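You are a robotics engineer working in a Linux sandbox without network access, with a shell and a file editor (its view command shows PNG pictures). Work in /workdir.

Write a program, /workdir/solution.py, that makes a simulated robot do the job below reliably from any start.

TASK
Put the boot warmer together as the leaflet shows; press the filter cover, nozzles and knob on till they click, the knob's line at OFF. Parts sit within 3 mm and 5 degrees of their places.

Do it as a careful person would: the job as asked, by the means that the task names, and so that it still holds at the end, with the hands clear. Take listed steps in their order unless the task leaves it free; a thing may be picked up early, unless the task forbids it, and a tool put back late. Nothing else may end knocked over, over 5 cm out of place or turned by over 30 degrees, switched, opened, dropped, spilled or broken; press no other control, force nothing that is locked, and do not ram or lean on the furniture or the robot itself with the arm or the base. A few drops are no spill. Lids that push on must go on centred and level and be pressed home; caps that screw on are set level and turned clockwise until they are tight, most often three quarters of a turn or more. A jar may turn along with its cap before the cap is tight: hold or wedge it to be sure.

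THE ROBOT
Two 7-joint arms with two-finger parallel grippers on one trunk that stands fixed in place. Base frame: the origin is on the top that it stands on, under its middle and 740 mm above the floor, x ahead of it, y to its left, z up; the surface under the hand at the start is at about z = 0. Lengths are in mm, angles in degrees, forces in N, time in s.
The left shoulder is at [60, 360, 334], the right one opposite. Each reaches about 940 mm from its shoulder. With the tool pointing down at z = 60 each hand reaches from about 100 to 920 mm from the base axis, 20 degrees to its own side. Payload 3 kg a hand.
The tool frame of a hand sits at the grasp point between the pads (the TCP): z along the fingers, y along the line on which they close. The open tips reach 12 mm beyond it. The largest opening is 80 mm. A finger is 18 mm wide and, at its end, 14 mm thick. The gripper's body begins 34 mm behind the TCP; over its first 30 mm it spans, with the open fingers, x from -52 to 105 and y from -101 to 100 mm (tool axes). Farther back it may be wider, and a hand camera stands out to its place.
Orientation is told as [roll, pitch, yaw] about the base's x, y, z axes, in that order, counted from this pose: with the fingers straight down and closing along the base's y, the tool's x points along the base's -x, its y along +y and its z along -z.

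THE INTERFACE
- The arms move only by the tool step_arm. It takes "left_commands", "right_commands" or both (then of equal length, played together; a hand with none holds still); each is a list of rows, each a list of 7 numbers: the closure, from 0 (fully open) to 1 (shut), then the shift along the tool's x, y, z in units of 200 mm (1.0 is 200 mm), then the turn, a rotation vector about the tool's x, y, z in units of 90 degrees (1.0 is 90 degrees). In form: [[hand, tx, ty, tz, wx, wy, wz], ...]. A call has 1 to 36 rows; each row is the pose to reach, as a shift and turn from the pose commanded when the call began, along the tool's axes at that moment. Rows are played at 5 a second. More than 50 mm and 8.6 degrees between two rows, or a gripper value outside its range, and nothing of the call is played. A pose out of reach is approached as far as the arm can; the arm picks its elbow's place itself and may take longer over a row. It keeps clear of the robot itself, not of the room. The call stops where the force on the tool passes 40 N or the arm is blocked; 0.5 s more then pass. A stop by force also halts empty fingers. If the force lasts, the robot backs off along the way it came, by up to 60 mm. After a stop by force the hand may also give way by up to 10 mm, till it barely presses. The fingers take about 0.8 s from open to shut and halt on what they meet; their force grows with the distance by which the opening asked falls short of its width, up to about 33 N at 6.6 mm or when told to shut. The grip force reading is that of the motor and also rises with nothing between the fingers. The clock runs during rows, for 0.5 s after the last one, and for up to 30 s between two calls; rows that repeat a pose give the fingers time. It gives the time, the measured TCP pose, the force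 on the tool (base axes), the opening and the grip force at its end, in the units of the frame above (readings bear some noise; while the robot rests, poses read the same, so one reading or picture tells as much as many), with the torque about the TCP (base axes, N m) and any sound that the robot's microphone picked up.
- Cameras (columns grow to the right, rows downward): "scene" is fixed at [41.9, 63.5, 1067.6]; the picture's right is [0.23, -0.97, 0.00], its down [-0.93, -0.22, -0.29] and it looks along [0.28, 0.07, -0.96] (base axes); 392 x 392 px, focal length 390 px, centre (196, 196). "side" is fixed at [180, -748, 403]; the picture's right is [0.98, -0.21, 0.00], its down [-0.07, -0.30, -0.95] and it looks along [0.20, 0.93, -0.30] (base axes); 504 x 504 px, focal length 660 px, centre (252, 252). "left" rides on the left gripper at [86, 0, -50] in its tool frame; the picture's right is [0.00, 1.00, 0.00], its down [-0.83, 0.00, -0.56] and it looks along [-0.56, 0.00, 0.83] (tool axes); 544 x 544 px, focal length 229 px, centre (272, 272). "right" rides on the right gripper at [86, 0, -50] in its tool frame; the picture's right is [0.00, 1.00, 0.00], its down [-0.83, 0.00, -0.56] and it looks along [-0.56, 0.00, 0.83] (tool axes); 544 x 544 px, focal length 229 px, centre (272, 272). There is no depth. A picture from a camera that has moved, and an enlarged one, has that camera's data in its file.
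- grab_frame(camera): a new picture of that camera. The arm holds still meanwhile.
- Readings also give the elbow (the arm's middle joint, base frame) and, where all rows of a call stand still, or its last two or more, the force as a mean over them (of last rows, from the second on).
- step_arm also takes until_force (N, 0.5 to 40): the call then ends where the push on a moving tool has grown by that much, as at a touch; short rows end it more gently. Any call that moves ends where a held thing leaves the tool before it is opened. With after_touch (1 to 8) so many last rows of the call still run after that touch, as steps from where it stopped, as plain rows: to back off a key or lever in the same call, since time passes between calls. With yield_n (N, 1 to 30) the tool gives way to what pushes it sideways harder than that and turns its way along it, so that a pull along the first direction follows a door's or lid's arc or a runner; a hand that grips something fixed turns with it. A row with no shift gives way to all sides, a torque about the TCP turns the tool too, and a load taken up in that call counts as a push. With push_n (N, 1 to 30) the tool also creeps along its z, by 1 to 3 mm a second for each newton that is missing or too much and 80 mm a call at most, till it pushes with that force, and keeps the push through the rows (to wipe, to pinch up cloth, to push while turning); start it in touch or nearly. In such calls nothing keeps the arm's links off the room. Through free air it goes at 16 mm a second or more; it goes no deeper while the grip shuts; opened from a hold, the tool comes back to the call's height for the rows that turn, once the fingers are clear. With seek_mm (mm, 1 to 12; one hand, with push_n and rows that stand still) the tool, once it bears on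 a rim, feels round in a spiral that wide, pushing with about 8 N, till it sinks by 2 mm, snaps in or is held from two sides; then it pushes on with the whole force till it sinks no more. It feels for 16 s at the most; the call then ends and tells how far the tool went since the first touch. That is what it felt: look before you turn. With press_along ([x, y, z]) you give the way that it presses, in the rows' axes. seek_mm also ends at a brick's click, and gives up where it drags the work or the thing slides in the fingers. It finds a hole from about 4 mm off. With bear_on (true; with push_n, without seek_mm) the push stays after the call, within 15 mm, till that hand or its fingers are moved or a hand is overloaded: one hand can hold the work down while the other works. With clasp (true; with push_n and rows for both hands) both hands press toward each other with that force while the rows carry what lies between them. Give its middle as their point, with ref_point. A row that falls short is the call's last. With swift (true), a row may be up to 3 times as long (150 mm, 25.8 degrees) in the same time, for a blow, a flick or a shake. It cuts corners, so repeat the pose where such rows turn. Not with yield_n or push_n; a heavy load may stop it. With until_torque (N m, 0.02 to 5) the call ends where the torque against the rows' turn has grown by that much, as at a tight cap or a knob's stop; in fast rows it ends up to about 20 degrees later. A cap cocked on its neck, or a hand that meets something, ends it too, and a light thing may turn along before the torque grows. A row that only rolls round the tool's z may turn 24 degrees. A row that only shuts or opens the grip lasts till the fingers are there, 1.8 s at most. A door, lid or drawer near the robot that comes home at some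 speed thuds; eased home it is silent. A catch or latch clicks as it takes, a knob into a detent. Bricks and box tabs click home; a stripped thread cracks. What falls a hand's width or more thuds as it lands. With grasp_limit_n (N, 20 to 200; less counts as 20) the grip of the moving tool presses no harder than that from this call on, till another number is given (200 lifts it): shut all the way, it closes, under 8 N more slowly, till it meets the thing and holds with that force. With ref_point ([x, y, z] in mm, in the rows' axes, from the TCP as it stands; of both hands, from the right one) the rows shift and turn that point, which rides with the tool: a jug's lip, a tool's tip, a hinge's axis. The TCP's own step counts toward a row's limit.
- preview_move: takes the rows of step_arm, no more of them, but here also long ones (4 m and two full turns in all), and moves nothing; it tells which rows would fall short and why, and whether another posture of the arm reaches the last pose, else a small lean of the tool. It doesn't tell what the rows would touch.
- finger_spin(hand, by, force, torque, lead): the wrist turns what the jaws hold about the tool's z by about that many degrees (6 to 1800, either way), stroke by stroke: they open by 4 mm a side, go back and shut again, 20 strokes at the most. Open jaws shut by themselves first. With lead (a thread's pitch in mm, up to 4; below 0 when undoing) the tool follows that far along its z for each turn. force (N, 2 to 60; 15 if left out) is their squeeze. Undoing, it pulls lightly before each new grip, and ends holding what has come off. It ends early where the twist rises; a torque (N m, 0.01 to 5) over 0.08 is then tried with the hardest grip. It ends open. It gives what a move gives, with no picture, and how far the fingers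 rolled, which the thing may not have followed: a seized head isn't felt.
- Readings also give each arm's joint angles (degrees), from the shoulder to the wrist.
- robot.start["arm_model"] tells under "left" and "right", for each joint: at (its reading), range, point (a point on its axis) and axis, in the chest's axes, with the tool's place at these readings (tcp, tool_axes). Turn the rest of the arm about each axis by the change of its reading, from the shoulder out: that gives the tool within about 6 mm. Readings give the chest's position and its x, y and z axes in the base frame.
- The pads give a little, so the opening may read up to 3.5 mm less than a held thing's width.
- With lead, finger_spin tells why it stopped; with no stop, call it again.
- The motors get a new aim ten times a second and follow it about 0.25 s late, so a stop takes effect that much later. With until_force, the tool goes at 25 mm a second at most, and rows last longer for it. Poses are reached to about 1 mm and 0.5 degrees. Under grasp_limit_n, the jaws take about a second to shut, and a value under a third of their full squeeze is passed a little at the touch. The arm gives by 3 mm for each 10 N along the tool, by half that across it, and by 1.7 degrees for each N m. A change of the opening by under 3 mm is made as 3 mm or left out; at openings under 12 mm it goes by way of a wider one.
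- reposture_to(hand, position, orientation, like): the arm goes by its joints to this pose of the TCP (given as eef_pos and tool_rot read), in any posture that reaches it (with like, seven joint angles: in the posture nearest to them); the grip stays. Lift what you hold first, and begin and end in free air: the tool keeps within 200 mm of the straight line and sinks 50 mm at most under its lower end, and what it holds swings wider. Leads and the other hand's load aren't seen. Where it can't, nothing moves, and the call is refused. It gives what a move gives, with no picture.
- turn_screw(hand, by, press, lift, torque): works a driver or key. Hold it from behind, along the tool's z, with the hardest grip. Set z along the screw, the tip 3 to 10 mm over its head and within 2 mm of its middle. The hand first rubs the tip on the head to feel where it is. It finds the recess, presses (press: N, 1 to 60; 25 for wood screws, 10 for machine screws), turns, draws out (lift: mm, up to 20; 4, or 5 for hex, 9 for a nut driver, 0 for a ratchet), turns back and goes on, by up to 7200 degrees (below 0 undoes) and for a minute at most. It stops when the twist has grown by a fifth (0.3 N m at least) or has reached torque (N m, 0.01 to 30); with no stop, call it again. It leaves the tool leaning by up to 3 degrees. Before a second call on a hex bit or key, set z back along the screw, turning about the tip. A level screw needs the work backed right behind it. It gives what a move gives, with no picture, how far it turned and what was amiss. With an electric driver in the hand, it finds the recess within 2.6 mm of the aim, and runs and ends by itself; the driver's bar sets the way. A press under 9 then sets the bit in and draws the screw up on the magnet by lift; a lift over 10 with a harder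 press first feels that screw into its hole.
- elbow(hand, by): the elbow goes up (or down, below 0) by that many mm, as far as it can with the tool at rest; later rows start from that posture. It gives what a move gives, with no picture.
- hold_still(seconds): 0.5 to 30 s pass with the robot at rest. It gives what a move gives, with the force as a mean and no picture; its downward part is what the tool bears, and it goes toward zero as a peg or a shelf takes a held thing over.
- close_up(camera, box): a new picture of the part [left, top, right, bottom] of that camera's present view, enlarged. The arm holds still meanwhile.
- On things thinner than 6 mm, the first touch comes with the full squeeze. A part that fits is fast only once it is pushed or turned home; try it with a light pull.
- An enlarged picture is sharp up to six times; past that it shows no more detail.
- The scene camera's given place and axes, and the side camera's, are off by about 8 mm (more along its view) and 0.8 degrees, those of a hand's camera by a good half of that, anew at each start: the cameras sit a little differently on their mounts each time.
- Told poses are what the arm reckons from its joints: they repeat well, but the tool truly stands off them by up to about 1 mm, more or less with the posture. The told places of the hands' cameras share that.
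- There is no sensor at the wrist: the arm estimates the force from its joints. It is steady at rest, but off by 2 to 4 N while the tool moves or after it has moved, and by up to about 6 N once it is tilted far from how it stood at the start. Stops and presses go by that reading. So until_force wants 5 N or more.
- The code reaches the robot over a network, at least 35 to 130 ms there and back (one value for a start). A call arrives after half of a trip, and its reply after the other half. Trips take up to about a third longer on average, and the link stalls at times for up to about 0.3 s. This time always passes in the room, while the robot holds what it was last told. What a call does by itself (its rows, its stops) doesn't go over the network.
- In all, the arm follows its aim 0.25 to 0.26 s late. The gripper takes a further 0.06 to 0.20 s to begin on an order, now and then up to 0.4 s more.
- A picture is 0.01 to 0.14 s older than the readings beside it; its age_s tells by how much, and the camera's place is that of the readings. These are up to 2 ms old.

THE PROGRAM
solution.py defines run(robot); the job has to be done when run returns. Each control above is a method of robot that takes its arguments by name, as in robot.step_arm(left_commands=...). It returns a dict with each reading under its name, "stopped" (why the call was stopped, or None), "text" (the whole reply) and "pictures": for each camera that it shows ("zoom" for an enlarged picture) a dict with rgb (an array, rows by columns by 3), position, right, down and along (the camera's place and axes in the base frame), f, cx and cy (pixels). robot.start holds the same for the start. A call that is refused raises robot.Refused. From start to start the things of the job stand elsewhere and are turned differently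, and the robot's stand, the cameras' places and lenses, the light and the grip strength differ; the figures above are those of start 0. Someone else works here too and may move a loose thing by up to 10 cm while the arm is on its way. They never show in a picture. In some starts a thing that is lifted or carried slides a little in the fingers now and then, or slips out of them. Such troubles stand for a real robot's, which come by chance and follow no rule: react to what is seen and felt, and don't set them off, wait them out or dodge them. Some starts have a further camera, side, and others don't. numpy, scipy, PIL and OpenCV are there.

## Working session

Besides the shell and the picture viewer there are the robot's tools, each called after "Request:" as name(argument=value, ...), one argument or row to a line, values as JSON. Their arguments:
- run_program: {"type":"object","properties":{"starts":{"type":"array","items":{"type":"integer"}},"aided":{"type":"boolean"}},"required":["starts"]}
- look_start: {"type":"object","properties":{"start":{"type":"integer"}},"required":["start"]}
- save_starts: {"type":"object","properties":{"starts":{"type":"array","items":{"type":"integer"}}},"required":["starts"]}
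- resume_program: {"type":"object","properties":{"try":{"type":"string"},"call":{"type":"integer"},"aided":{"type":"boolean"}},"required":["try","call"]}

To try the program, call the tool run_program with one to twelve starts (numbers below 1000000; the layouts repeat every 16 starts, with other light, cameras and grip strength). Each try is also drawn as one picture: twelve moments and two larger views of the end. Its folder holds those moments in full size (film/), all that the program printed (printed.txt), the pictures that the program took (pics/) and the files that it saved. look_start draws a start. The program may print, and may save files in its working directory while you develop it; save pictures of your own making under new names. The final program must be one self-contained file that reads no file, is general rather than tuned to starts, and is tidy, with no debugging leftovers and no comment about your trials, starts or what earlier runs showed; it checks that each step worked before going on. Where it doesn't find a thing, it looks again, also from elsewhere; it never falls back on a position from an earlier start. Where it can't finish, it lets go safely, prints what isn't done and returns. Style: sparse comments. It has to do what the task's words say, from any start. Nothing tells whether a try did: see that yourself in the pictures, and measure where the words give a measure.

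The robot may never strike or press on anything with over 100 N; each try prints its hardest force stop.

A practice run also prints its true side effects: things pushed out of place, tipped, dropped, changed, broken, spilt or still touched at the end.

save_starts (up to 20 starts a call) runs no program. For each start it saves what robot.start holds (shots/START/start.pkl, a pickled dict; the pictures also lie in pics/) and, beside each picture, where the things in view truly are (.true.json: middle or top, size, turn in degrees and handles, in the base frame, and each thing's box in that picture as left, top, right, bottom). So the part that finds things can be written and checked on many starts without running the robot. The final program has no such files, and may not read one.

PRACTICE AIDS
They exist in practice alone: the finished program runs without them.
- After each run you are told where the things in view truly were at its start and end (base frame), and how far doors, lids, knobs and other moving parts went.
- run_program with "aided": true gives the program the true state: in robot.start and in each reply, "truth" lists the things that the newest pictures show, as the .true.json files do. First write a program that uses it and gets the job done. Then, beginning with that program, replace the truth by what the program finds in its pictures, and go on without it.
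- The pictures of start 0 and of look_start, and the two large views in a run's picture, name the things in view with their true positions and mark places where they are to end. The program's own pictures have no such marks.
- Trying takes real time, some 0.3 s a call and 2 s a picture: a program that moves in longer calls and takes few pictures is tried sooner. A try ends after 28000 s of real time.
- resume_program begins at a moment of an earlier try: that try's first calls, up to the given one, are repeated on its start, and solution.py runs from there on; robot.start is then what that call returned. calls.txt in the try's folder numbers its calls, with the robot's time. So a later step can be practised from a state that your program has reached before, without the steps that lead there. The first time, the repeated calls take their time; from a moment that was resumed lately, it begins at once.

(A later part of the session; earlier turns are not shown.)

View /tmp/a.png

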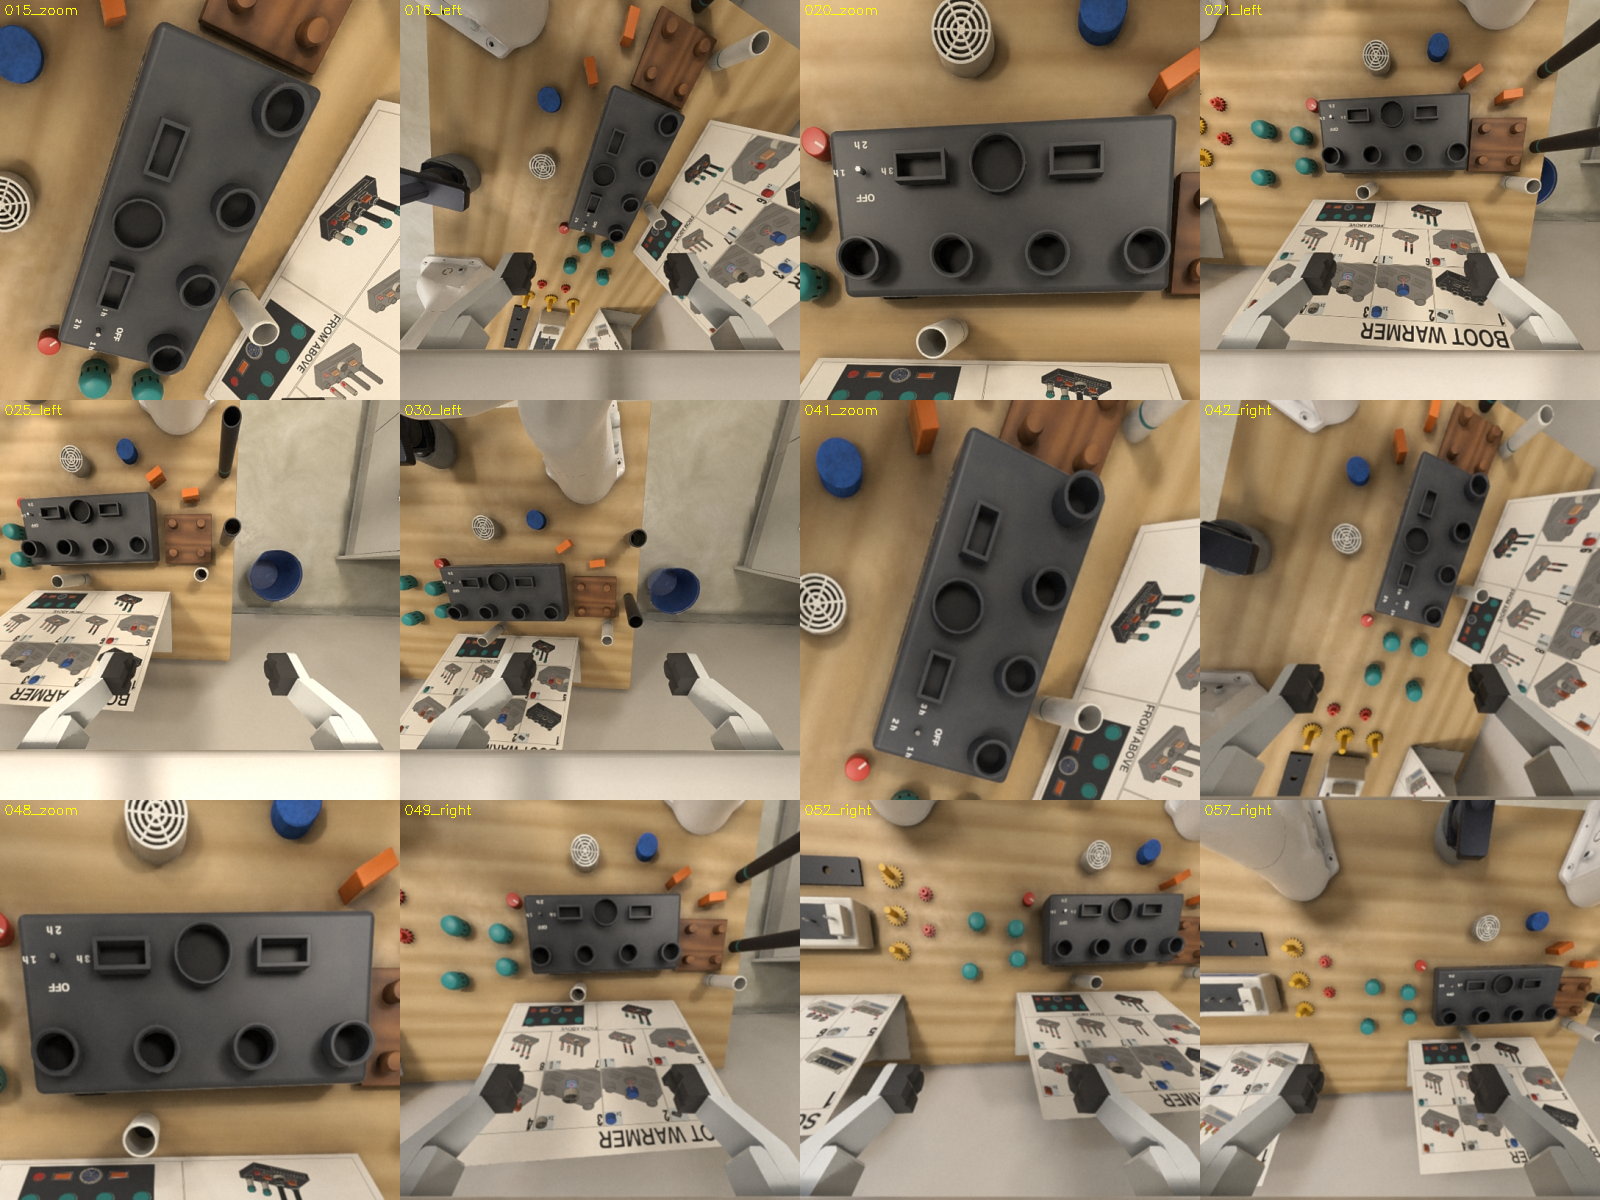

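Request:
run_program(
  starts=[1,2,3,4,5,6,7,8],
  aided=true,
)

```text
start 1: the program ran to its end; ended at 53 s after 49 calls; force stops 0; side effects: none; picture: runs/021_start1/film.png
truly, at the start (base frame, mm): warmer base middle [359.0, 115.0, 43.0], turned -90.0 degrees; long tube middle [272.0, 324.0, 80.0], turned -13.0 degrees; long tube middle [481.0, 304.0, 80.0], turned 168.0 degrees; short tube middle [379.0, 412.0, 66.0], turned -72.0 degrees; short tube middle [205.0, 487.0, 50.0], turned -143.0 degrees; charcoal cartridge middle [198.0, 390.0, 21.0], turned 131.0 degrees; charcoal cartridge middle [183.0, 137.0, 21.0], turned 87.0 degrees; air filter middle [118.0, -72.0, 12.0], turned 73.0 degrees; nozzle middle [325.0, -111.0, 21.0], turned -95.0 degrees; nozzle middle [376.0, -192.0, 21.0], turned 12.0 degrees; nozzle middle [455.0, -124.0, 21.0], turned 165.0 degrees; nozzle middle [489.0, -208.0, 21.0], turned -115.0 degrees; filter cover middle [225.0, -58.0, 14.0], turned -85.0 degrees; timer knob middle [247.0, -145.0, 10.0], turned -57.0 degrees; peg board middle [377.0, 387.0, 18.0], turned -88.0 degrees; leaflet middle [624.0, 110.0, 133.0], turned -90.0 degrees
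truly, at the end (base frame, mm): warmer base middle [359.0, 115.0, 43.0], turned -90.0 degrees; long tube middle [272.0, 324.0, 80.0], turned -13.0 degrees; long tube middle [481.0, 304.0, 80.0], turned 168.0 degrees; short tube middle [379.0, 412.0, 66.0], turned -72.0 degrees; short tube middle [205.0, 487.0, 50.0], turned -143.0 degrees; charcoal cartridge middle [198.0, 390.0, 21.0], turned 131.0 degrees; charcoal cartridge middle [183.0, 137.0, 21.0], turned 87.0 degrees; air filter middle [118.0, -72.0, 12.0], turned 73.0 degrees; nozzle middle [325.0, -111.0, 21.0], turned -95.0 degrees; nozzle middle [376.0, -192.0, 21.0], turned 12.0 degrees; nozzle middle [455.0, -124.0, 21.0], turned 165.0 degrees; nozzle middle [489.0, -208.0, 21.0], turned -115.0 degrees; filter cover middle [225.0, -58.0, 14.0], turned -85.0 degrees; timer knob middle [247.0, -145.0, 10.0], turned -57.0 degrees; small gear middle [273.0, -323.0, 10.0], turned -90.0 degrees; small gear middle [358.0, -323.0, 10.0], turned -79.0 degrees
done 13 52.9 46

start 2: the program ran to its end; ended at 56 s after 50 calls; force stops 0; side effects: none; picture: runs/021_start2/film.png
truly, at the start (base frame, mm): warmer base middle [360.0, 215.0, 43.0], turned -90.0 degrees; long tube middle [478.0, 468.0, 80.0], turned -31.0 degrees; long tube middle [277.0, 420.0, 80.0], turned -14.0 degrees; short tube middle [479.0, 279.0, 50.0], turned -77.0 degrees; short tube middle [184.0, 357.0, 50.0], turned 84.0 degrees; charcoal cartridge middle [208.0, 452.0, 21.0], turned 48.0 degrees; charcoal cartridge middle [547.0, 499.0, 21.0], turned -6.0 degrees; air filter middle [88.0, 101.0, 12.0], turned -6.0 degrees; nozzle middle [293.0, -6.0, 21.0], turned -153.0 degrees; nozzle middle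 [339.0, -107.0, 21.0], turned -94.0 degrees; nozzle middle [475.0, -31.0, 21.0], turned 148.0 degrees; nozzle middle [504.0, -130.0, 21.0], turned -45.0 degrees; filter cover middle [164.0, 224.0, 14.0], turned -177.0 degrees; timer knob middle [242.0, -81.0, 10.0], turned 125.0 degrees; leaflet middle [624.0, 208.0, 133.0], turned -90.0 degrees; peg board middle [378.0, 480.0, 18.0], turned -90.0 degrees
truly, at the end (base frame, mm): warmer base middle [360.0, 215.0, 43.0], turned -90.0 degrees; long tube middle [478.0, 468.0, 80.0], turned -31.0 degrees; long tube middle [277.0, 420.0, 80.0], turned -14.0 degrees; short tube middle [479.0, 279.0, 50.0], turned -77.0 degrees; short tube middle [184.0, 357.0, 50.0], turned 84.0 degrees; charcoal cartridge middle [208.0, 452.0, 21.0], turned 48.0 degrees; charcoal cartridge middle [547.0, 499.0, 21.0], turned -6.0 degrees; air filter middle [88.0, 101.0, 12.0], turned -6.0 degrees; nozzle middle [293.0, -6.0, 21.0], turned -153.0 degrees; nozzle middle [339.0, -107.0, 21.0], turned -94.0 degrees; nozzle middle [475.0, -31.0, 21.0], turned 148.0 degrees; nozzle middle [504.0, -130.0, 21.0], turned -45.0 degrees; filter cover middle [164.0, 224.0, 14.0], turned -177.0 degrees; timer knob middle [242.0, -81.0, 10.0], turned 125.0 degrees; small gear middle [273.0, -223.0, 10.0], turned -90.0 degrees; small gear middle [358.0, -223.0, 10.0], turned -79.0 degrees
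done 13 55.5 51

start 3: the program ran to its end; ended at 55 s after 48 calls; force stops 0; side effects: none; picture: runs/021_start3/film.png
truly, at the start (base frame, mm): warmer base middle [328.0, 132.0, 43.0], turned -91.0 degrees; long tube middle [181.0, 377.0, 80.0], turned 56.0 degrees; long tube middle [254.0, 335.0, 80.0], turned -124.0 degrees; short tube middle [342.0, 489.0, 50.0], turned 127.0 degrees; short tube middle [132.0, 211.0, 50.0], turned 145.0 degrees; charcoal cartridge middle [164.0, 452.0, 21.0], turned 43.0 degrees; charcoal cartridge middle [456.0, 255.0, 21.0], turned -136.0 degrees; air filter middle [157.0, 114.0, 12.0], turned -87.0 degrees; nozzle middle [363.0, -141.0, 21.0], turned -65.0 degrees; nozzle middle [217.0, -211.0, 21.0], turned -65.0 degrees; nozzle middle [476.0, -140.0, 21.0], turned 162.0 degrees; nozzle middle [375.0, -246.0, 21.0], turned -169.0 degrees; filter cover middle [164.0, -28.0, 14.0], turned 155.0 degrees; timer knob middle [290.0, -90.0, 10.0], turned 82.0 degrees; peg board middle [378.0, 380.0, 18.0], turned -90.0 degrees; leaflet middle [617.0, 115.0, 133.0], turned -90.0 degrees
truly, at the end (base frame, mm): warmer base middle [328.0, 132.0, 43.0], turned -91.0 degrees; long tube middle [181.0, 377.0, 80.0], turned 56.0 degrees; long tube middle [254.0, 335.0, 80.0], turned -124.0 degrees; short tube middle [342.0, 489.0, 50.0], turned 127.0 degrees; short tube middle [132.0, 211.0, 50.0], turned 145.0 degrees; charcoal cartridge middle [164.0, 452.0, 21.0], turned 43.0 degrees; charcoal cartridge middle [456.0, 255.0, 21.0], turned -136.0 degrees; air filter middle [157.0, 114.0, 12.0], turned -87.0 degrees; nozzle middle [363.0, -141.0, 21.0], turned -65.0 degrees; nozzle middle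 [217.0, -211.0, 21.0], turned -65.0 degrees; nozzle middle [476.0, -140.0, 21.0], turned 162.0 degrees; nozzle middle [375.0, -246.0, 21.0], turned -169.0 degrees; filter cover middle [164.0, -28.0, 14.0], turned 155.0 degrees; timer knob middle [290.0, -90.0, 10.0], turned 82.0 degrees; small gear middle [273.0, -323.0, 10.0], turned -90.0 degrees; small gear middle [358.0, -323.0, 10.0], turned -79.0 degrees
done 13 55.1 48

start 4: the program ran to its end; ended at 67 s after 54 calls; force stops 0; side effects: none; picture: runs/021_start4/film.png
truly, at the start (base frame, mm): warmer base middle [371.0, 233.0, 43.0], turned -91.0 degrees; long tube middle [167.0, 440.0, 80.0], turned 10.0 degrees; long tube middle [352.0, 582.0, 80.0], turned 124.0 degrees; short tube middle [244.0, 377.0, 50.0], turned -100.0 degrees; short tube middle [240.0, 439.0, 50.0], turned -67.0 degrees; charcoal cartridge middle [530.0, 552.0, 21.0], turned -110.0 degrees; charcoal cartridge middle [254.0, 516.0, 21.0], turned -158.0 degrees; air filter middle [183.0, 247.0, 12.0], turned 27.0 degrees; nozzle middle [324.0, 0.0, 21.0], turned 81.0 degrees; nozzle middle [297.0, -110.0, 21.0], turned 78.0 degrees; nozzle middle [407.0, 5.0, 21.0], turned 36.0 degrees; nozzle middle [496.0, -109.0, 21.0], turned -96.0 degrees; filter cover middle [167.0, 159.0, 14.0], turned 17.0 degrees; timer knob middle [150.0, 65.0, 10.0], turned 161.0 degrees; leaflet middle [584.0, 273.0, 133.0], turned -87.0 degrees
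truly, at the end (base frame, mm): warmer base middle [371.0, 233.0, 43.0], turned -91.0 degrees; long tube middle [167.0, 440.0, 80.0], turned 10.0 degrees; long tube middle [352.0, 582.0, 80.0], turned 124.0 degrees; short tube middle [244.0, 377.0, 50.0], turned -100.0 degrees; short tube middle [240.0, 439.0, 50.0], turned -67.0 degrees; charcoal cartridge middle [530.0, 552.0, 21.0], turned -110.0 degrees; charcoal cartridge middle [254.0, 516.0, 21.0], turned -158.0 degrees; air filter middle [183.0, 247.0, 12.0], turned 27.0 degrees; nozzle middle [324.0, 0.0, 21.0], turned 81.0 degrees; nozzle middle [297.0, -110.0, 21.0], turned 78.0 degrees; nozzle middle [407.0, 5.0, 21.0], turned 36.0 degrees; nozzle middle [496.0, -109.0, 21.0], turned -96.0 degrees; filter cover middle [167.0, 159.0, 14.0], turned 17.0 degrees; timer knob middle [150.0, 65.0, 10.0], turned 161.0 degrees; small gear middle [273.0, -223.0, 10.0], turned -90.0 degrees; small gear middle [358.0, -223.0, 10.0], turned -79.0 degrees
done 13 66.8 59

start 5: the program ran to its end; ended at 63 s after 51 calls; force stops 0; side effects: none; picture: runs/021_start5/film.png
truly, at the start (base frame, mm): warmer base middle [363.0, 231.0, 43.0], turned -92.0 degrees; long tube middle [209.0, 497.0, 80.0], turned 28.0 degrees; long tube middle [178.0, 373.0, 80.0], turned 12.0 degrees; short tube middle [481.0, 566.0, 50.0], turned -176.0 degrees; short tube middle [273.0, 434.0, 50.0], turned 2.0 degrees; charcoal cartridge middle [483.0, 369.0, 21.0], turned 112.0 degrees; charcoal cartridge middle [272.0, 536.0, 21.0], turned 16.0 degrees; air filter middle [186.0, 305.0, 12.0], turned 95.0 degrees; nozzle middle [271.0, 11.0, 21.0], turned 176.0 degrees; nozzle middle [244.0, -97.0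, 21.0], turned -112.0 degrees; nozzle middle [370.0, -49.0, 21.0], turned -51.0 degrees; nozzle middle [461.0, -63.0, 21.0], turned 44.0 degrees; filter cover middle [151.0, 157.0, 14.0], turned -126.0 degrees; timer knob middle [218.0, 81.0, 10.0], turned -111.0 degrees; leaflet middle [617.0, -515.0, 133.0], turned -90.0 degrees; peg board middle [378.0, 480.0, 18.0], turned -90.0 degrees
truly, at the end (base frame, mm): warmer base middle [363.0, 231.0, 43.0], turned -92.0 degrees; long tube middle [209.0, 497.0, 80.0], turned 28.0 degrees; long tube middle [178.0, 373.0, 80.0], turned 12.0 degrees; short tube middle [481.0, 566.0, 50.0], turned -176.0 degrees; short tube middle [273.0, 434.0, 50.0], turned 2.0 degrees; charcoal cartridge middle [483.0, 369.0, 21.0], turned 112.0 degrees; charcoal cartridge middle [272.0, 536.0, 21.0], turned 16.0 degrees; air filter middle [186.0, 305.0, 12.0], turned 95.0 degrees; nozzle middle [271.0, 11.0, 21.0], turned 176.0 degrees; nozzle middle [244.0, -97.0, 21.0], turned -112.0 degrees; nozzle middle [370.0, -49.0, 21.0], turned -51.0 degrees; nozzle middle [461.0, -63.0, 21.0], turned 44.0 degrees; filter cover middle [151.0, 157.0, 14.0], turned -126.0 degrees; timer knob middle [218.0, 81.0, 10.0], turned -111.0 degrees; small gear middle [273.0, -223.0, 10.0], turned -90.0 degrees; small gear middle [358.0, -223.0, 10.0], turned -79.0 degrees
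done 13 63.0 57

start 6: the program ran to its end; ended at 67 s after 57 calls; force stops 0; side effects: none; picture: runs/021_start6/film.png
truly, at the start (base frame, mm): warmer base middle [350.0, 396.0, 43.0], turned -88.0 degrees; long tube middle [485.0, 451.0, 80.0], turned -66.0 degrees; long tube middle [199.0, 416.0, 80.0], turned -144.0 degrees; short tube middle [441.0, 763.0, 50.0], turned 175.0 degrees; short tube middle [407.0, 647.0, 50.0], turned 13.0 degrees; charcoal cartridge middle [212.0, 700.0, 21.0], turned 80.0 degrees; charcoal cartridge middle [197.0, 592.0, 21.0], turned 24.0 degrees; air filter middle [103.0, 577.0, 12.0], turned -1.0 degrees; nozzle middle [226.0, 182.0, 21.0], turned -117.0 degrees; nozzle middle [339.0, 53.0, 21.0], turned 51.0 degrees; nozzle middle [376.0, 175.0, 21.0], turned -95.0 degrees; nozzle middle [536.0, 108.0, 21.0], turned 42.0 degrees; filter cover middle [125.0, 220.0, 14.0], turned 85.0 degrees; timer knob middle [207.0, 83.0, 10.0], turned 178.0 degrees; large gear middle [408.0, -97.0, 23.0], turned -76.0 degrees; small gear middle [358.0, -23.0, 10.0], turned -79.0 degrees
truly, at the end (base frame, mm): warmer base middle [350.0, 396.0, 43.0], turned -88.0 degrees; long tube middle [485.0, 451.0, 80.0], turned -66.0 degrees; long tube middle [199.0, 416.0, 80.0], turned -144.0 degrees; short tube middle [441.0, 763.0, 50.0], turned 175.0 degrees; short tube middle [407.0, 647.0, 50.0], turned 13.0 degrees; charcoal cartridge middle [212.0, 700.0, 21.0], turned 80.0 degrees; charcoal cartridge middle [197.0, 592.0, 21.0], turned 24.0 degrees; air filter middle [103.0, 577.0, 12.0], turned -1.0 degrees; nozzle middle [226.0, 182.0, 21.0], turned -117.0 degrees; nozzle middle [339.0,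 53.0, 21.0], turned 51.0 degrees; nozzle middle [376.0, 175.0, 21.0], turned -95.0 degrees; nozzle middle [536.0, 108.0, 21.0], turned 42.0 degrees; filter cover middle [125.0, 220.0, 14.0], turned 85.0 degrees; timer knob middle [207.0, 83.0, 10.0], turned 178.0 degrees; small gear middle [273.0, -23.0, 10.0], turned -90.0 degrees; small gear middle [358.0, -23.0, 10.0], turned -79.0 degrees
done 13 67.3 57

start 7: the program ran to its end; ended at 55 s after 49 calls; force stops 0; side effects: none; picture: runs/021_start7/film.png
truly, at the start (base frame, mm): warmer base middle [359.0, 115.0, 43.0], turned -90.0 degrees; long tube middle [325.0, 379.0, 32.0], turned -93.0 degrees; long tube middle [481.0, 47.0, 80.0], turned 112.0 degrees; short tube middle [155.0, 254.0, 50.0], turned 163.0 degrees; short tube middle [503.0, 448.0, 50.0], turned 48.0 degrees; charcoal cartridge middle [251.0, 422.0, 21.0], turned 68.0 degrees; charcoal cartridge middle [481.0, 205.0, 21.0], turned 110.0 degrees; air filter middle [206.0, 148.0, 12.0], turned -108.0 degrees; nozzle middle [278.0, -92.0, 21.0], turned -99.0 degrees; nozzle middle [152.0, -147.0, 21.0], turned -163.0 degrees; nozzle middle [466.0, -98.0, 21.0], turned -20.0 degrees; nozzle middle [352.0, -188.0, 21.0], turned -170.0 degrees; filter cover middle [144.0, 12.0, 14.0], turned -115.0 degrees; timer knob middle [68.0, 57.0, 10.0], turned 73.0 degrees; leaflet middle [621.0, 125.0, 133.0], turned -90.0 degrees; peg board middle [378.0, 380.0, 18.0], turned -90.0 degrees
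truly, at the end (base frame, mm): warmer base middle [359.0, 115.0, 43.0], turned -90.0 degrees; long tube middle [325.0, 379.0, 32.0], turned -93.0 degrees; long tube middle [481.0, 47.0, 80.0], turned 112.0 degrees; short tube middle [155.0, 254.0, 50.0], turned 163.0 degrees; short tube middle [503.0, 448.0, 50.0], turned 48.0 degrees; charcoal cartridge middle [251.0, 422.0, 21.0], turned 68.0 degrees; charcoal cartridge middle [481.0, 205.0, 21.0], turned 110.0 degrees; air filter middle [206.0, 148.0, 12.0], turned -108.0 degrees; nozzle middle [278.0, -92.0, 21.0], turned -99.0 degrees; nozzle middle [152.0, -147.0, 21.0], turned -163.0 degrees; nozzle middle [466.0, -98.0, 21.0], turned -20.0 degrees; nozzle middle [352.0, -188.0, 21.0], turned -170.0 degrees; filter cover middle [144.0, 12.0, 14.0], turned -115.0 degrees; timer knob middle [68.0, 57.0, 10.0], turned 73.0 degrees; small gear middle [273.0, -323.0, 10.0], turned -90.0 degrees; small gear middle [358.0, -323.0, 10.0], turned -79.0 degrees
done 13 55.2 50

start 8: the program ran to its end; ended at 60 s after 52 calls; force stops 0; side effects: none; picture: runs/021_start8/film.png
truly, at the start (base frame, mm): warmer base middle [408.0, 124.0, 43.0], turned -91.0 degrees; long tube middle [266.0, 344.0, 80.0], turned 48.0 degrees; long tube middle [233.0, 189.0, 80.0], turned -94.0 degrees; short tube middle [282.0, 483.0, 50.0], turned -99.0 degrees; short tube middle [253.0, 411.0, 50.0], turned -118.0 degrees; charcoal cartridge middle [540.0, 437.0, 21.0], turned -158.0 degrees; charcoal cartridge middle [199.0, 272.0, 21.0], turned 19.0 degrees; air filter middle [125.0, 171.0, 12.0], turned 59.0 degrees; nozzle middle [225.0, -126.0, 21.0], turned 140.0 degrees; nozzle middle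 [271.0, -209.0, 21.0], turned -73.0 degrees; nozzle middle [362.0, -103.0, 21.0], turned -44.0 degrees; nozzle middle [404.0, -249.0, 21.0], turned -137.0 degrees; filter cover middle [219.0, 49.0, 14.0], turned 131.0 degrees; timer knob middle [175.0, -59.0, 10.0], turned 175.0 degrees; leaflet middle [609.0, 112.0, 133.0], turned -89.0 degrees; peg board middle [378.0, 380.0, 18.0], turned -90.0 degrees
truly, at the end (base frame, mm): warmer base middle [408.0, 124.0, 43.0], turned -91.0 degrees; long tube middle [266.0, 344.0, 80.0], turned 48.0 degrees; long tube middle [233.0, 189.0, 80.0], turned -94.0 degrees; short tube middle [282.0, 483.0, 50.0], turned -99.0 degrees; short tube middle [253.0, 411.0, 50.0], turned -118.0 degrees; charcoal cartridge middle [540.0, 437.0, 21.0], turned -158.0 degrees; charcoal cartridge middle [199.0, 272.0, 21.0], turned 19.0 degrees; air filter middle [125.0, 171.0, 12.0], turned 59.0 degrees; nozzle middle [225.0, -126.0, 21.0], turned 140.0 degrees; nozzle middle [271.0, -209.0, 21.0], turned -73.0 degrees; nozzle middle [362.0, -103.0, 21.0], turned -44.0 degrees; nozzle middle [404.0, -249.0, 21.0], turned -137.0 degrees; filter cover middle [219.0, 49.0, 14.0], turned 131.0 degrees; timer knob middle [175.0, -59.0, 10.0], turned 175.0 degrees; small gear middle [273.0, -323.0, 10.0], turned -90.0 degrees; small gear middle [358.0, -323.0, 10.0], turned -79.0 degrees
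done 13 60.1 52
```

Request:
run_program(
  starts=[9,10,11,12,13,14,15],
  aided=true,
)

```text
start 9: the program ran to its end; ended at 79 s after 61 calls; force stops 0; side effects: none; picture: runs/022_start9/film.png
truly, at the start (base frame, mm): warmer base middle [359.0, 315.0, 43.0], turned -90.0 degrees; long tube middle [475.0, 510.0, 80.0], turned -103.0 degrees; long tube middle [188.0, 483.0, 80.0], turned 74.0 degrees; short tube middle [156.0, 591.0, 50.0], turned 18.0 degrees; short tube middle [225.0, 541.0, 16.0], turned 89.0 degrees; charcoal cartridge middle [596.0, 628.0, 21.0], turned 167.0 degrees; charcoal cartridge middle [489.0, 675.0, 21.0], turned -24.0 degrees; air filter middle [217.0, 393.0, 12.0], turned -170.0 degrees; nozzle middle [367.0, 86.0, 21.0], turned -14.0 degrees; nozzle middle [416.0, -23.0, 21.0], turned -176.0 degrees; nozzle middle [459.0, 98.0, 21.0], turned -124.0 degrees; nozzle middle [531.0, 66.0, 21.0], turned -168.0 degrees; filter cover middle [184.0, 258.0, 14.0], turned -123.0 degrees; timer knob middle [157.0, 140.0, 10.0], turned -108.0 degrees; leaflet middle [619.0, 340.0, 133.0], turned -89.0 degrees; small gear middle [358.0, -123.0, 10.0], turned -79.0 degrees
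truly, at the end (base frame, mm): warmer base middle [359.0, 315.0, 43.0], turned -90.0 degrees; long tube middle [475.0, 510.0, 80.0], turned -103.0 degrees; long tube middle [188.0, 483.0, 80.0], turned 74.0 degrees; short tube middle [156.0, 591.0, 50.0], turned 18.0 degrees; short tube middle [225.0, 541.0, 16.0], turned 89.0 degrees; charcoal cartridge middle [596.0, 628.0, 21.0], turned 167.0 degrees; charcoal cartridge middle [489.0, 675.0, 21.0], turned -24.0 degrees; air filter middle [217.0, 393.0, 12.0], turned -170.0 degrees; nozzle middle [367.0, 86.0, 21.0], turned -14.0 degrees; nozzle middle [416.0, -23.0, 21.0], turned -176.0 degrees; nozzle middle [459.0, 98.0, 21.0], turned -124.0 degrees; nozzle middle [531.0, 66.0, 21.0], turned -168.0 degrees; filter cover middle [184.0, 258.0, 14.0], turned -123.0 degrees; timer knob middle [157.0, 140.0, 10.0], turned -108.0 degrees; small gear middle [273.0, -123.0, 10.0], turned -90.0 degrees; small gear middle [358.0, -123.0, 10.0], turned -79.0 degrees
done 13 79.2 53

start 10: the program ran to its end; ended at 73 s after 59 calls; force stops 0; side effects: none; picture: runs/022_start10/film.png
truly, at the start (base frame, mm): warmer base middle [360.0, 315.0, 43.0], turned -90.0 degrees; long tube middle [125.0, 469.0, 80.0], turned 172.0 degrees; long tube middle [162.0, 541.0, 80.0], turned -1.0 degrees; short tube middle [478.0, 373.0, 50.0], turned -28.0 degrees; short tube middle [206.0, 617.0, 50.0], turned 170.0 degrees; charcoal cartridge middle [181.0, 478.0, 21.0], turned -155.0 degrees; charcoal cartridge middle [121.0, 228.0, 21.0], turned 101.0 degrees; air filter middle [207.0, 335.0, 12.0], turned -46.0 degrees; nozzle middle [382.0, 83.0, 21.0], turned 113.0 degrees; nozzle middle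 [350.0, -22.0, 21.0], turned -51.0 degrees; nozzle middle [455.0, 89.0, 21.0], turned 85.0 degrees; nozzle middle [471.0, 15.0, 21.0], turned -153.0 degrees; filter cover middle [214.0, 171.0, 14.0], turned -131.0 degrees; timer knob middle [186.0, 72.0, 10.0], turned 157.0 degrees; small gear middle [358.0, -123.0, 10.0], turned -79.0 degrees; leaflet middle [620.0, 324.0, 133.0], turned -89.0 degrees
truly, at the end (base frame, mm): warmer base middle [360.0, 315.0, 43.0], turned -90.0 degrees; long tube middle [125.0, 469.0, 80.0], turned 172.0 degrees; long tube middle [162.0, 541.0, 80.0], turned -1.0 degrees; short tube middle [478.0, 373.0, 50.0], turned -28.0 degrees; short tube middle [206.0, 617.0, 50.0], turned 170.0 degrees; charcoal cartridge middle [181.0, 478.0, 21.0], turned -155.0 degrees; charcoal cartridge middle [121.0, 228.0, 21.0], turned 101.0 degrees; air filter middle [207.0, 335.0, 12.0], turned -46.0 degrees; nozzle middle [382.0, 83.0, 21.0], turned 113.0 degrees; nozzle middle [350.0, -22.0, 21.0], turned -51.0 degrees; nozzle middle [455.0, 89.0, 21.0], turned 85.0 degrees; nozzle middle [471.0, 15.0, 21.0], turned -153.0 degrees; filter cover middle [214.0, 171.0, 14.0], turned -131.0 degrees; timer knob middle [186.0, 72.0, 10.0], turned 157.0 degrees; small gear middle [273.0, -123.0, 10.0], turned -90.0 degrees; small gear middle [358.0, -123.0, 10.0], turned -79.0 degrees
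done 13 72.8 49

start 11: the program ran to its end; ended at 54 s after 50 calls; force stops 0; side effects: none; picture: runs/022_start11/film.png
truly, at the start (base frame, mm): warmer base middle [352.0, 211.0, 43.0], turned -93.0 degrees; long tube middle [329.0, 491.0, 96.0], turned 27.0 degrees; long tube middle [485.0, 182.0, 80.0], turned -80.0 degrees; short tube middle [480.0, 502.0, 50.0], turned -105.0 degrees; short tube middle [485.0, 380.0, 50.0], turned 43.0 degrees; charcoal cartridge middle [268.0, 474.0, 21.0], turned -135.0 degrees; charcoal cartridge middle [96.0, 193.0, 21.0], turned 119.0 degrees; air filter middle [208.0, 295.0, 12.0], turned -62.0 degrees; nozzle middle [303.0, -55.0, 21.0], turned -62.0 degrees; nozzle middle [285.0, -163.0, 21.0], turned 87.0 degrees; nozzle middle [431.0, -51.0, 21.0], turned -125.0 degrees; nozzle middle [429.0, -187.0, 21.0], turned -124.0 degrees; filter cover middle [168.0, 108.0, 14.0], turned 46.0 degrees; timer knob middle [212.0, -104.0, 10.0], turned -107.0 degrees; leaflet middle [617.0, 215.0, 133.0], turned -90.0 degrees; peg board middle [378.0, 480.0, 18.0], turned -90.0 degrees
truly, at the end (base frame, mm): warmer base middle [352.0, 211.0, 43.0], turned -93.0 degrees; long tube middle [329.0, 491.0, 96.0], turned 27.0 degrees; long tube middle [485.0, 182.0, 80.0], turned -80.0 degrees; short tube middle [480.0, 502.0, 50.0], turned -105.0 degrees; short tube middle [485.0, 380.0, 50.0], turned 43.0 degrees; charcoal cartridge middle [268.0, 474.0, 21.0], turned -135.0 degrees; charcoal cartridge middle [96.0, 193.0, 21.0], turned 119.0 degrees; air filter middle [208.0, 295.0, 12.0], turned -62.0 degrees; nozzle middle [303.0, -55.0, 21.0], turned -62.0 degrees; nozzle middle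 [285.0, -163.0, 21.0], turned 87.0 degrees; nozzle middle [431.0, -51.0, 21.0], turned -125.0 degrees; nozzle middle [429.0, -187.0, 21.0], turned -124.0 degrees; filter cover middle [168.0, 108.0, 14.0], turned 46.0 degrees; timer knob middle [212.0, -104.0, 10.0], turned -107.0 degrees; small gear middle [273.0, -223.0, 10.0], turned -90.0 degrees; small gear middle [358.0, -223.0, 10.0], turned -79.0 degrees
done 13 54.3 44

start 12: the program ran to its end; ended at 55 s after 45 calls; force stops 0; side effects: none; picture: runs/022_start12/film.png
truly, at the start (base frame, mm): warmer base middle [339.0, 54.0, 43.0], turned -84.0 degrees; long tube middle [387.0, 348.0, 96.0], turned 105.0 degrees; long tube middle [202.0, 351.0, 80.0], turned 75.0 degrees; short tube middle [445.0, 388.0, 50.0], turned 114.0 degrees; short tube middle [75.0, 208.0, 50.0], turned -45.0 degrees; charcoal cartridge middle [294.0, 430.0, 21.0], turned 2.0 degrees; charcoal cartridge middle [128.0, 180.0, 21.0], turned 102.0 degrees; air filter middle [107.0, 95.0, 12.0], turned 28.0 degrees; nozzle middle [201.0, -237.0, 21.0], turned 37.0 degrees; nozzle middle [279.0, -254.0, 21.0], turned -66.0 degrees; nozzle middle [365.0, -198.0, 21.0], turned -68.0 degrees; nozzle middle [458.0, -184.0, 21.0], turned -150.0 degrees; filter cover middle [150.0, -20.0, 14.0], turned 121.0 degrees; timer knob middle [133.0, -137.0, 10.0], turned -151.0 degrees; leaflet middle [559.0, 128.0, 133.0], turned -87.0 degrees; peg board middle [334.0, 341.0, 18.0], turned -91.0 degrees
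truly, at the end (base frame, mm): warmer base middle [339.0, 54.0, 43.0], turned -84.0 degrees; long tube middle [387.0, 348.0, 96.0], turned 105.0 degrees; long tube middle [202.0, 351.0, 80.0], turned 75.0 degrees; short tube middle [445.0, 388.0, 50.0], turned 114.0 degrees; short tube middle [75.0, 208.0, 50.0], turned -45.0 degrees; charcoal cartridge middle [294.0, 430.0, 21.0], turned 2.0 degrees; charcoal cartridge middle [128.0, 180.0, 21.0], turned 102.0 degrees; air filter middle [107.0, 95.0, 12.0], turned 28.0 degrees; nozzle middle [201.0, -237.0, 21.0], turned 37.0 degrees; nozzle middle [279.0, -254.0, 21.0], turned -66.0 degrees; nozzle middle [365.0, -198.0, 21.0], turned -68.0 degrees; nozzle middle [458.0, -184.0, 21.0], turned -150.0 degrees; filter cover middle [150.0, -20.0, 14.0], turned 121.0 degrees; timer knob middle [133.0, -137.0, 10.0], turned -151.0 degrees; small gear middle [308.0, -373.0, 10.0], turned -79.0 degrees; small gear middle [223.0, -373.0, 10.0], turned -90.0 degrees
done 13 54.4 41

start 13: the program ran to its end; ended at 61 s after 50 calls; force stops 0; side effects: none; picture: runs/022_start13/film.png
truly, at the start (base frame, mm): warmer base middle [360.0, 115.0, 43.0], turned -90.0 degrees; long tube middle [192.0, 251.0, 80.0], turned 106.0 degrees; long tube middle [456.0, 414.0, 80.0], turned 145.0 degrees; short tube middle [245.0, 295.0, 16.0], turned 118.0 degrees; short tube middle [353.0, 478.0, 50.0], turned 97.0 degrees; charcoal cartridge middle [468.0, 317.0, 21.0], turned 82.0 degrees; charcoal cartridge middle [203.0, 347.0, 21.0], turned 152.0 degrees; air filter middle [218.0, 106.0, 12.0], turned 35.0 degrees; nozzle middle [221.0, -81.0, 21.0], turned 36.0 degrees; nozzle middle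 [283.0, -217.0, 21.0], turned 26.0 degrees; nozzle middle [409.0, -110.0, 21.0], turned -58.0 degrees; nozzle middle [375.0, -191.0, 21.0], turned -116.0 degrees; filter cover middle [181.0, -5.0, 14.0], turned -89.0 degrees; timer knob middle [139.0, -78.0, 10.0], turned -66.0 degrees; leaflet middle [620.0, 114.0, 133.0], turned -89.0 degrees; peg board middle [375.0, 359.0, 18.0], turned -89.0 degrees
truly, at the end (base frame, mm): warmer base middle [360.0, 115.0, 43.0], turned -90.0 degrees; long tube middle [192.0, 251.0, 80.0], turned 106.0 degrees; long tube middle [456.0, 414.0, 80.0], turned 145.0 degrees; short tube middle [245.0, 295.0, 16.0], turned 118.0 degrees; short tube middle [353.0, 478.0, 50.0], turned 97.0 degrees; charcoal cartridge middle [468.0, 317.0, 21.0], turned 82.0 degrees; charcoal cartridge middle [203.0, 347.0, 21.0], turned 152.0 degrees; air filter middle [218.0, 106.0, 12.0], turned 35.0 degrees; nozzle middle [221.0, -81.0, 21.0], turned 36.0 degrees; nozzle middle [283.0, -217.0, 21.0], turned 26.0 degrees; nozzle middle [409.0, -110.0, 21.0], turned -58.0 degrees; nozzle middle [375.0, -191.0, 21.0], turned -116.0 degrees; filter cover middle [181.0, -5.0, 14.0], turned -89.0 degrees; timer knob middle [139.0, -78.0, 10.0], turned -66.0 degrees; small gear middle [273.0, -323.0, 10.0], turned -90.0 degrees; small gear middle [358.0, -323.0, 10.0], turned -79.0 degrees
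done 13 60.5 52

start 14: the program ran to its end; ended at 61 s after 50 calls; force stops 0; side effects: none; picture: runs/022_start14/film.png
truly, at the start (base frame, mm): warmer base middle [399.0, 107.0, 43.0], turned -93.0 degrees; long tube middle [233.0, 411.0, 80.0], turned -46.0 degrees; long tube middle [467.0, 470.0, 80.0], turned -120.0 degrees; short tube middle [178.0, 289.0, 50.0], turned 5.0 degrees; short tube middle [291.0, 488.0, 50.0], turned -83.0 degrees; charcoal cartridge middle [193.0, 97.0, 21.0], turned -3.0 degrees; charcoal cartridge middle [481.0, 347.0, 21.0], turned -160.0 degrees; air filter middle [189.0, 171.0, 12.0], turned 164.0 degrees; nozzle middle [194.0, -77.0, 21.0], turned -54.0 degrees; nozzle middle [290.0, -223.0, 21.0], turned -42.0 degrees; nozzle middle [467.0, -127.0, 21.0], turned 142.0 degrees; nozzle middle [551.0, -203.0, 21.0], turned 112.0 degrees; filter cover middle [178.0, 27.0, 14.0], turned -179.0 degrees; timer knob middle [324.0, -150.0, 10.0], turned 177.0 degrees; leaflet middle [617.0, 115.0, 133.0], turned -90.0 degrees; peg board middle [378.0, 380.0, 18.0], turned -90.0 degrees
truly, at the end (base frame, mm): warmer base middle [399.0, 107.0, 43.0], turned -93.0 degrees; long tube middle [233.0, 411.0, 80.0], turned -46.0 degrees; long tube middle [467.0, 470.0, 80.0], turned -120.0 degrees; short tube middle [178.0, 289.0, 50.0], turned 5.0 degrees; short tube middle [291.0, 488.0, 50.0], turned -83.0 degrees; charcoal cartridge middle [193.0, 97.0, 21.0], turned -3.0 degrees; charcoal cartridge middle [481.0, 347.0, 21.0], turned -160.0 degrees; air filter middle [189.0, 171.0, 12.0], turned 164.0 degrees; nozzle middle [194.0, -77.0, 21.0], turned -54.0 degrees; nozzle middle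 [290.0, -223.0, 21.0], turned -42.0 degrees; nozzle middle [467.0, -127.0, 21.0], turned 142.0 degrees; nozzle middle [551.0, -203.0, 21.0], turned 112.0 degrees; filter cover middle [178.0, 27.0, 14.0], turned -179.0 degrees; timer knob middle [324.0, -150.0, 10.0], turned 177.0 degrees; small gear middle [273.0, -323.0, 10.0], turned -90.0 degrees; small gear middle [358.0, -323.0, 10.0], turned -79.0 degrees
done 13 61.0 51

start 15: the program ran to its end; ended at 55 s after 49 calls; force stops 0; side effects: none; picture: runs/022_start15/film.png
truly, at the start (base frame, mm): warmer base middle [371.0, 132.0, 43.0], turned -86.0 degrees; long tube middle [217.0, 370.0, 80.0], turned -118.0 degrees; long tube middle [205.0, 134.0, 80.0], turned -79.0 degrees; short tube middle [480.0, 458.0, 50.0], turned 123.0 degrees; short tube middle [226.0, 485.0, 50.0], turned 10.0 degrees; charcoal cartridge middle [568.0, 340.0, 21.0], turned 23.0 degrees; charcoal cartridge middle [164.0, 63.0, 21.0], turned -95.0 degrees; air filter middle [116.0, 146.0, 12.0], turned 53.0 degrees; nozzle middle [292.0, -145.0, 21.0], turned 120.0 degrees; nozzle middle [294.0, -254.0, 21.0], turned -170.0 degrees; nozzle middle [412.0, -113.0, 21.0], turned 127.0 degrees; nozzle middle [436.0, -230.0, 21.0], turned -55.0 degrees; filter cover middle [219.0, -17.0, 14.0], turned -125.0 degrees; timer knob middle [137.0, -70.0, 10.0], turned 172.0 degrees; leaflet middle [610.0, 77.0, 133.0], turned -91.0 degrees; peg board middle [378.0, 380.0, 18.0], turned -90.0 degrees
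truly, at the end (base frame, mm): warmer base middle [371.0, 132.0, 43.0], turned -86.0 degrees; long tube middle [217.0, 370.0, 80.0], turned -118.0 degrees; long tube middle [205.0, 134.0, 80.0], turned -79.0 degrees; short tube middle [480.0, 458.0, 50.0], turned 123.0 degrees; short tube middle [226.0, 485.0, 50.0], turned 10.0 degrees; charcoal cartridge middle [568.0, 340.0, 21.0], turned 23.0 degrees; charcoal cartridge middle [164.0, 63.0, 21.0], turned -95.0 degrees; air filter middle [116.0, 146.0, 12.0], turned 53.0 degrees; nozzle middle [292.0, -145.0, 21.0], turned 120.0 degrees; nozzle middle [294.0, -254.0, 21.0], turned -170.0 degrees; nozzle middle [412.0, -113.0, 21.0], turned 127.0 degrees; nozzle middle [436.0, -230.0, 21.0], turned -55.0 degrees; filter cover middle [219.0, -17.0, 14.0], turned -125.0 degrees; timer knob middle [137.0, -70.0, 10.0], turned 172.0 degrees; small gear middle [273.0, -323.0, 10.0], turned -90.0 degrees; small gear middle [358.0, -323.0, 10.0], turned -79.0 degrees
done 13 54.5 46
```

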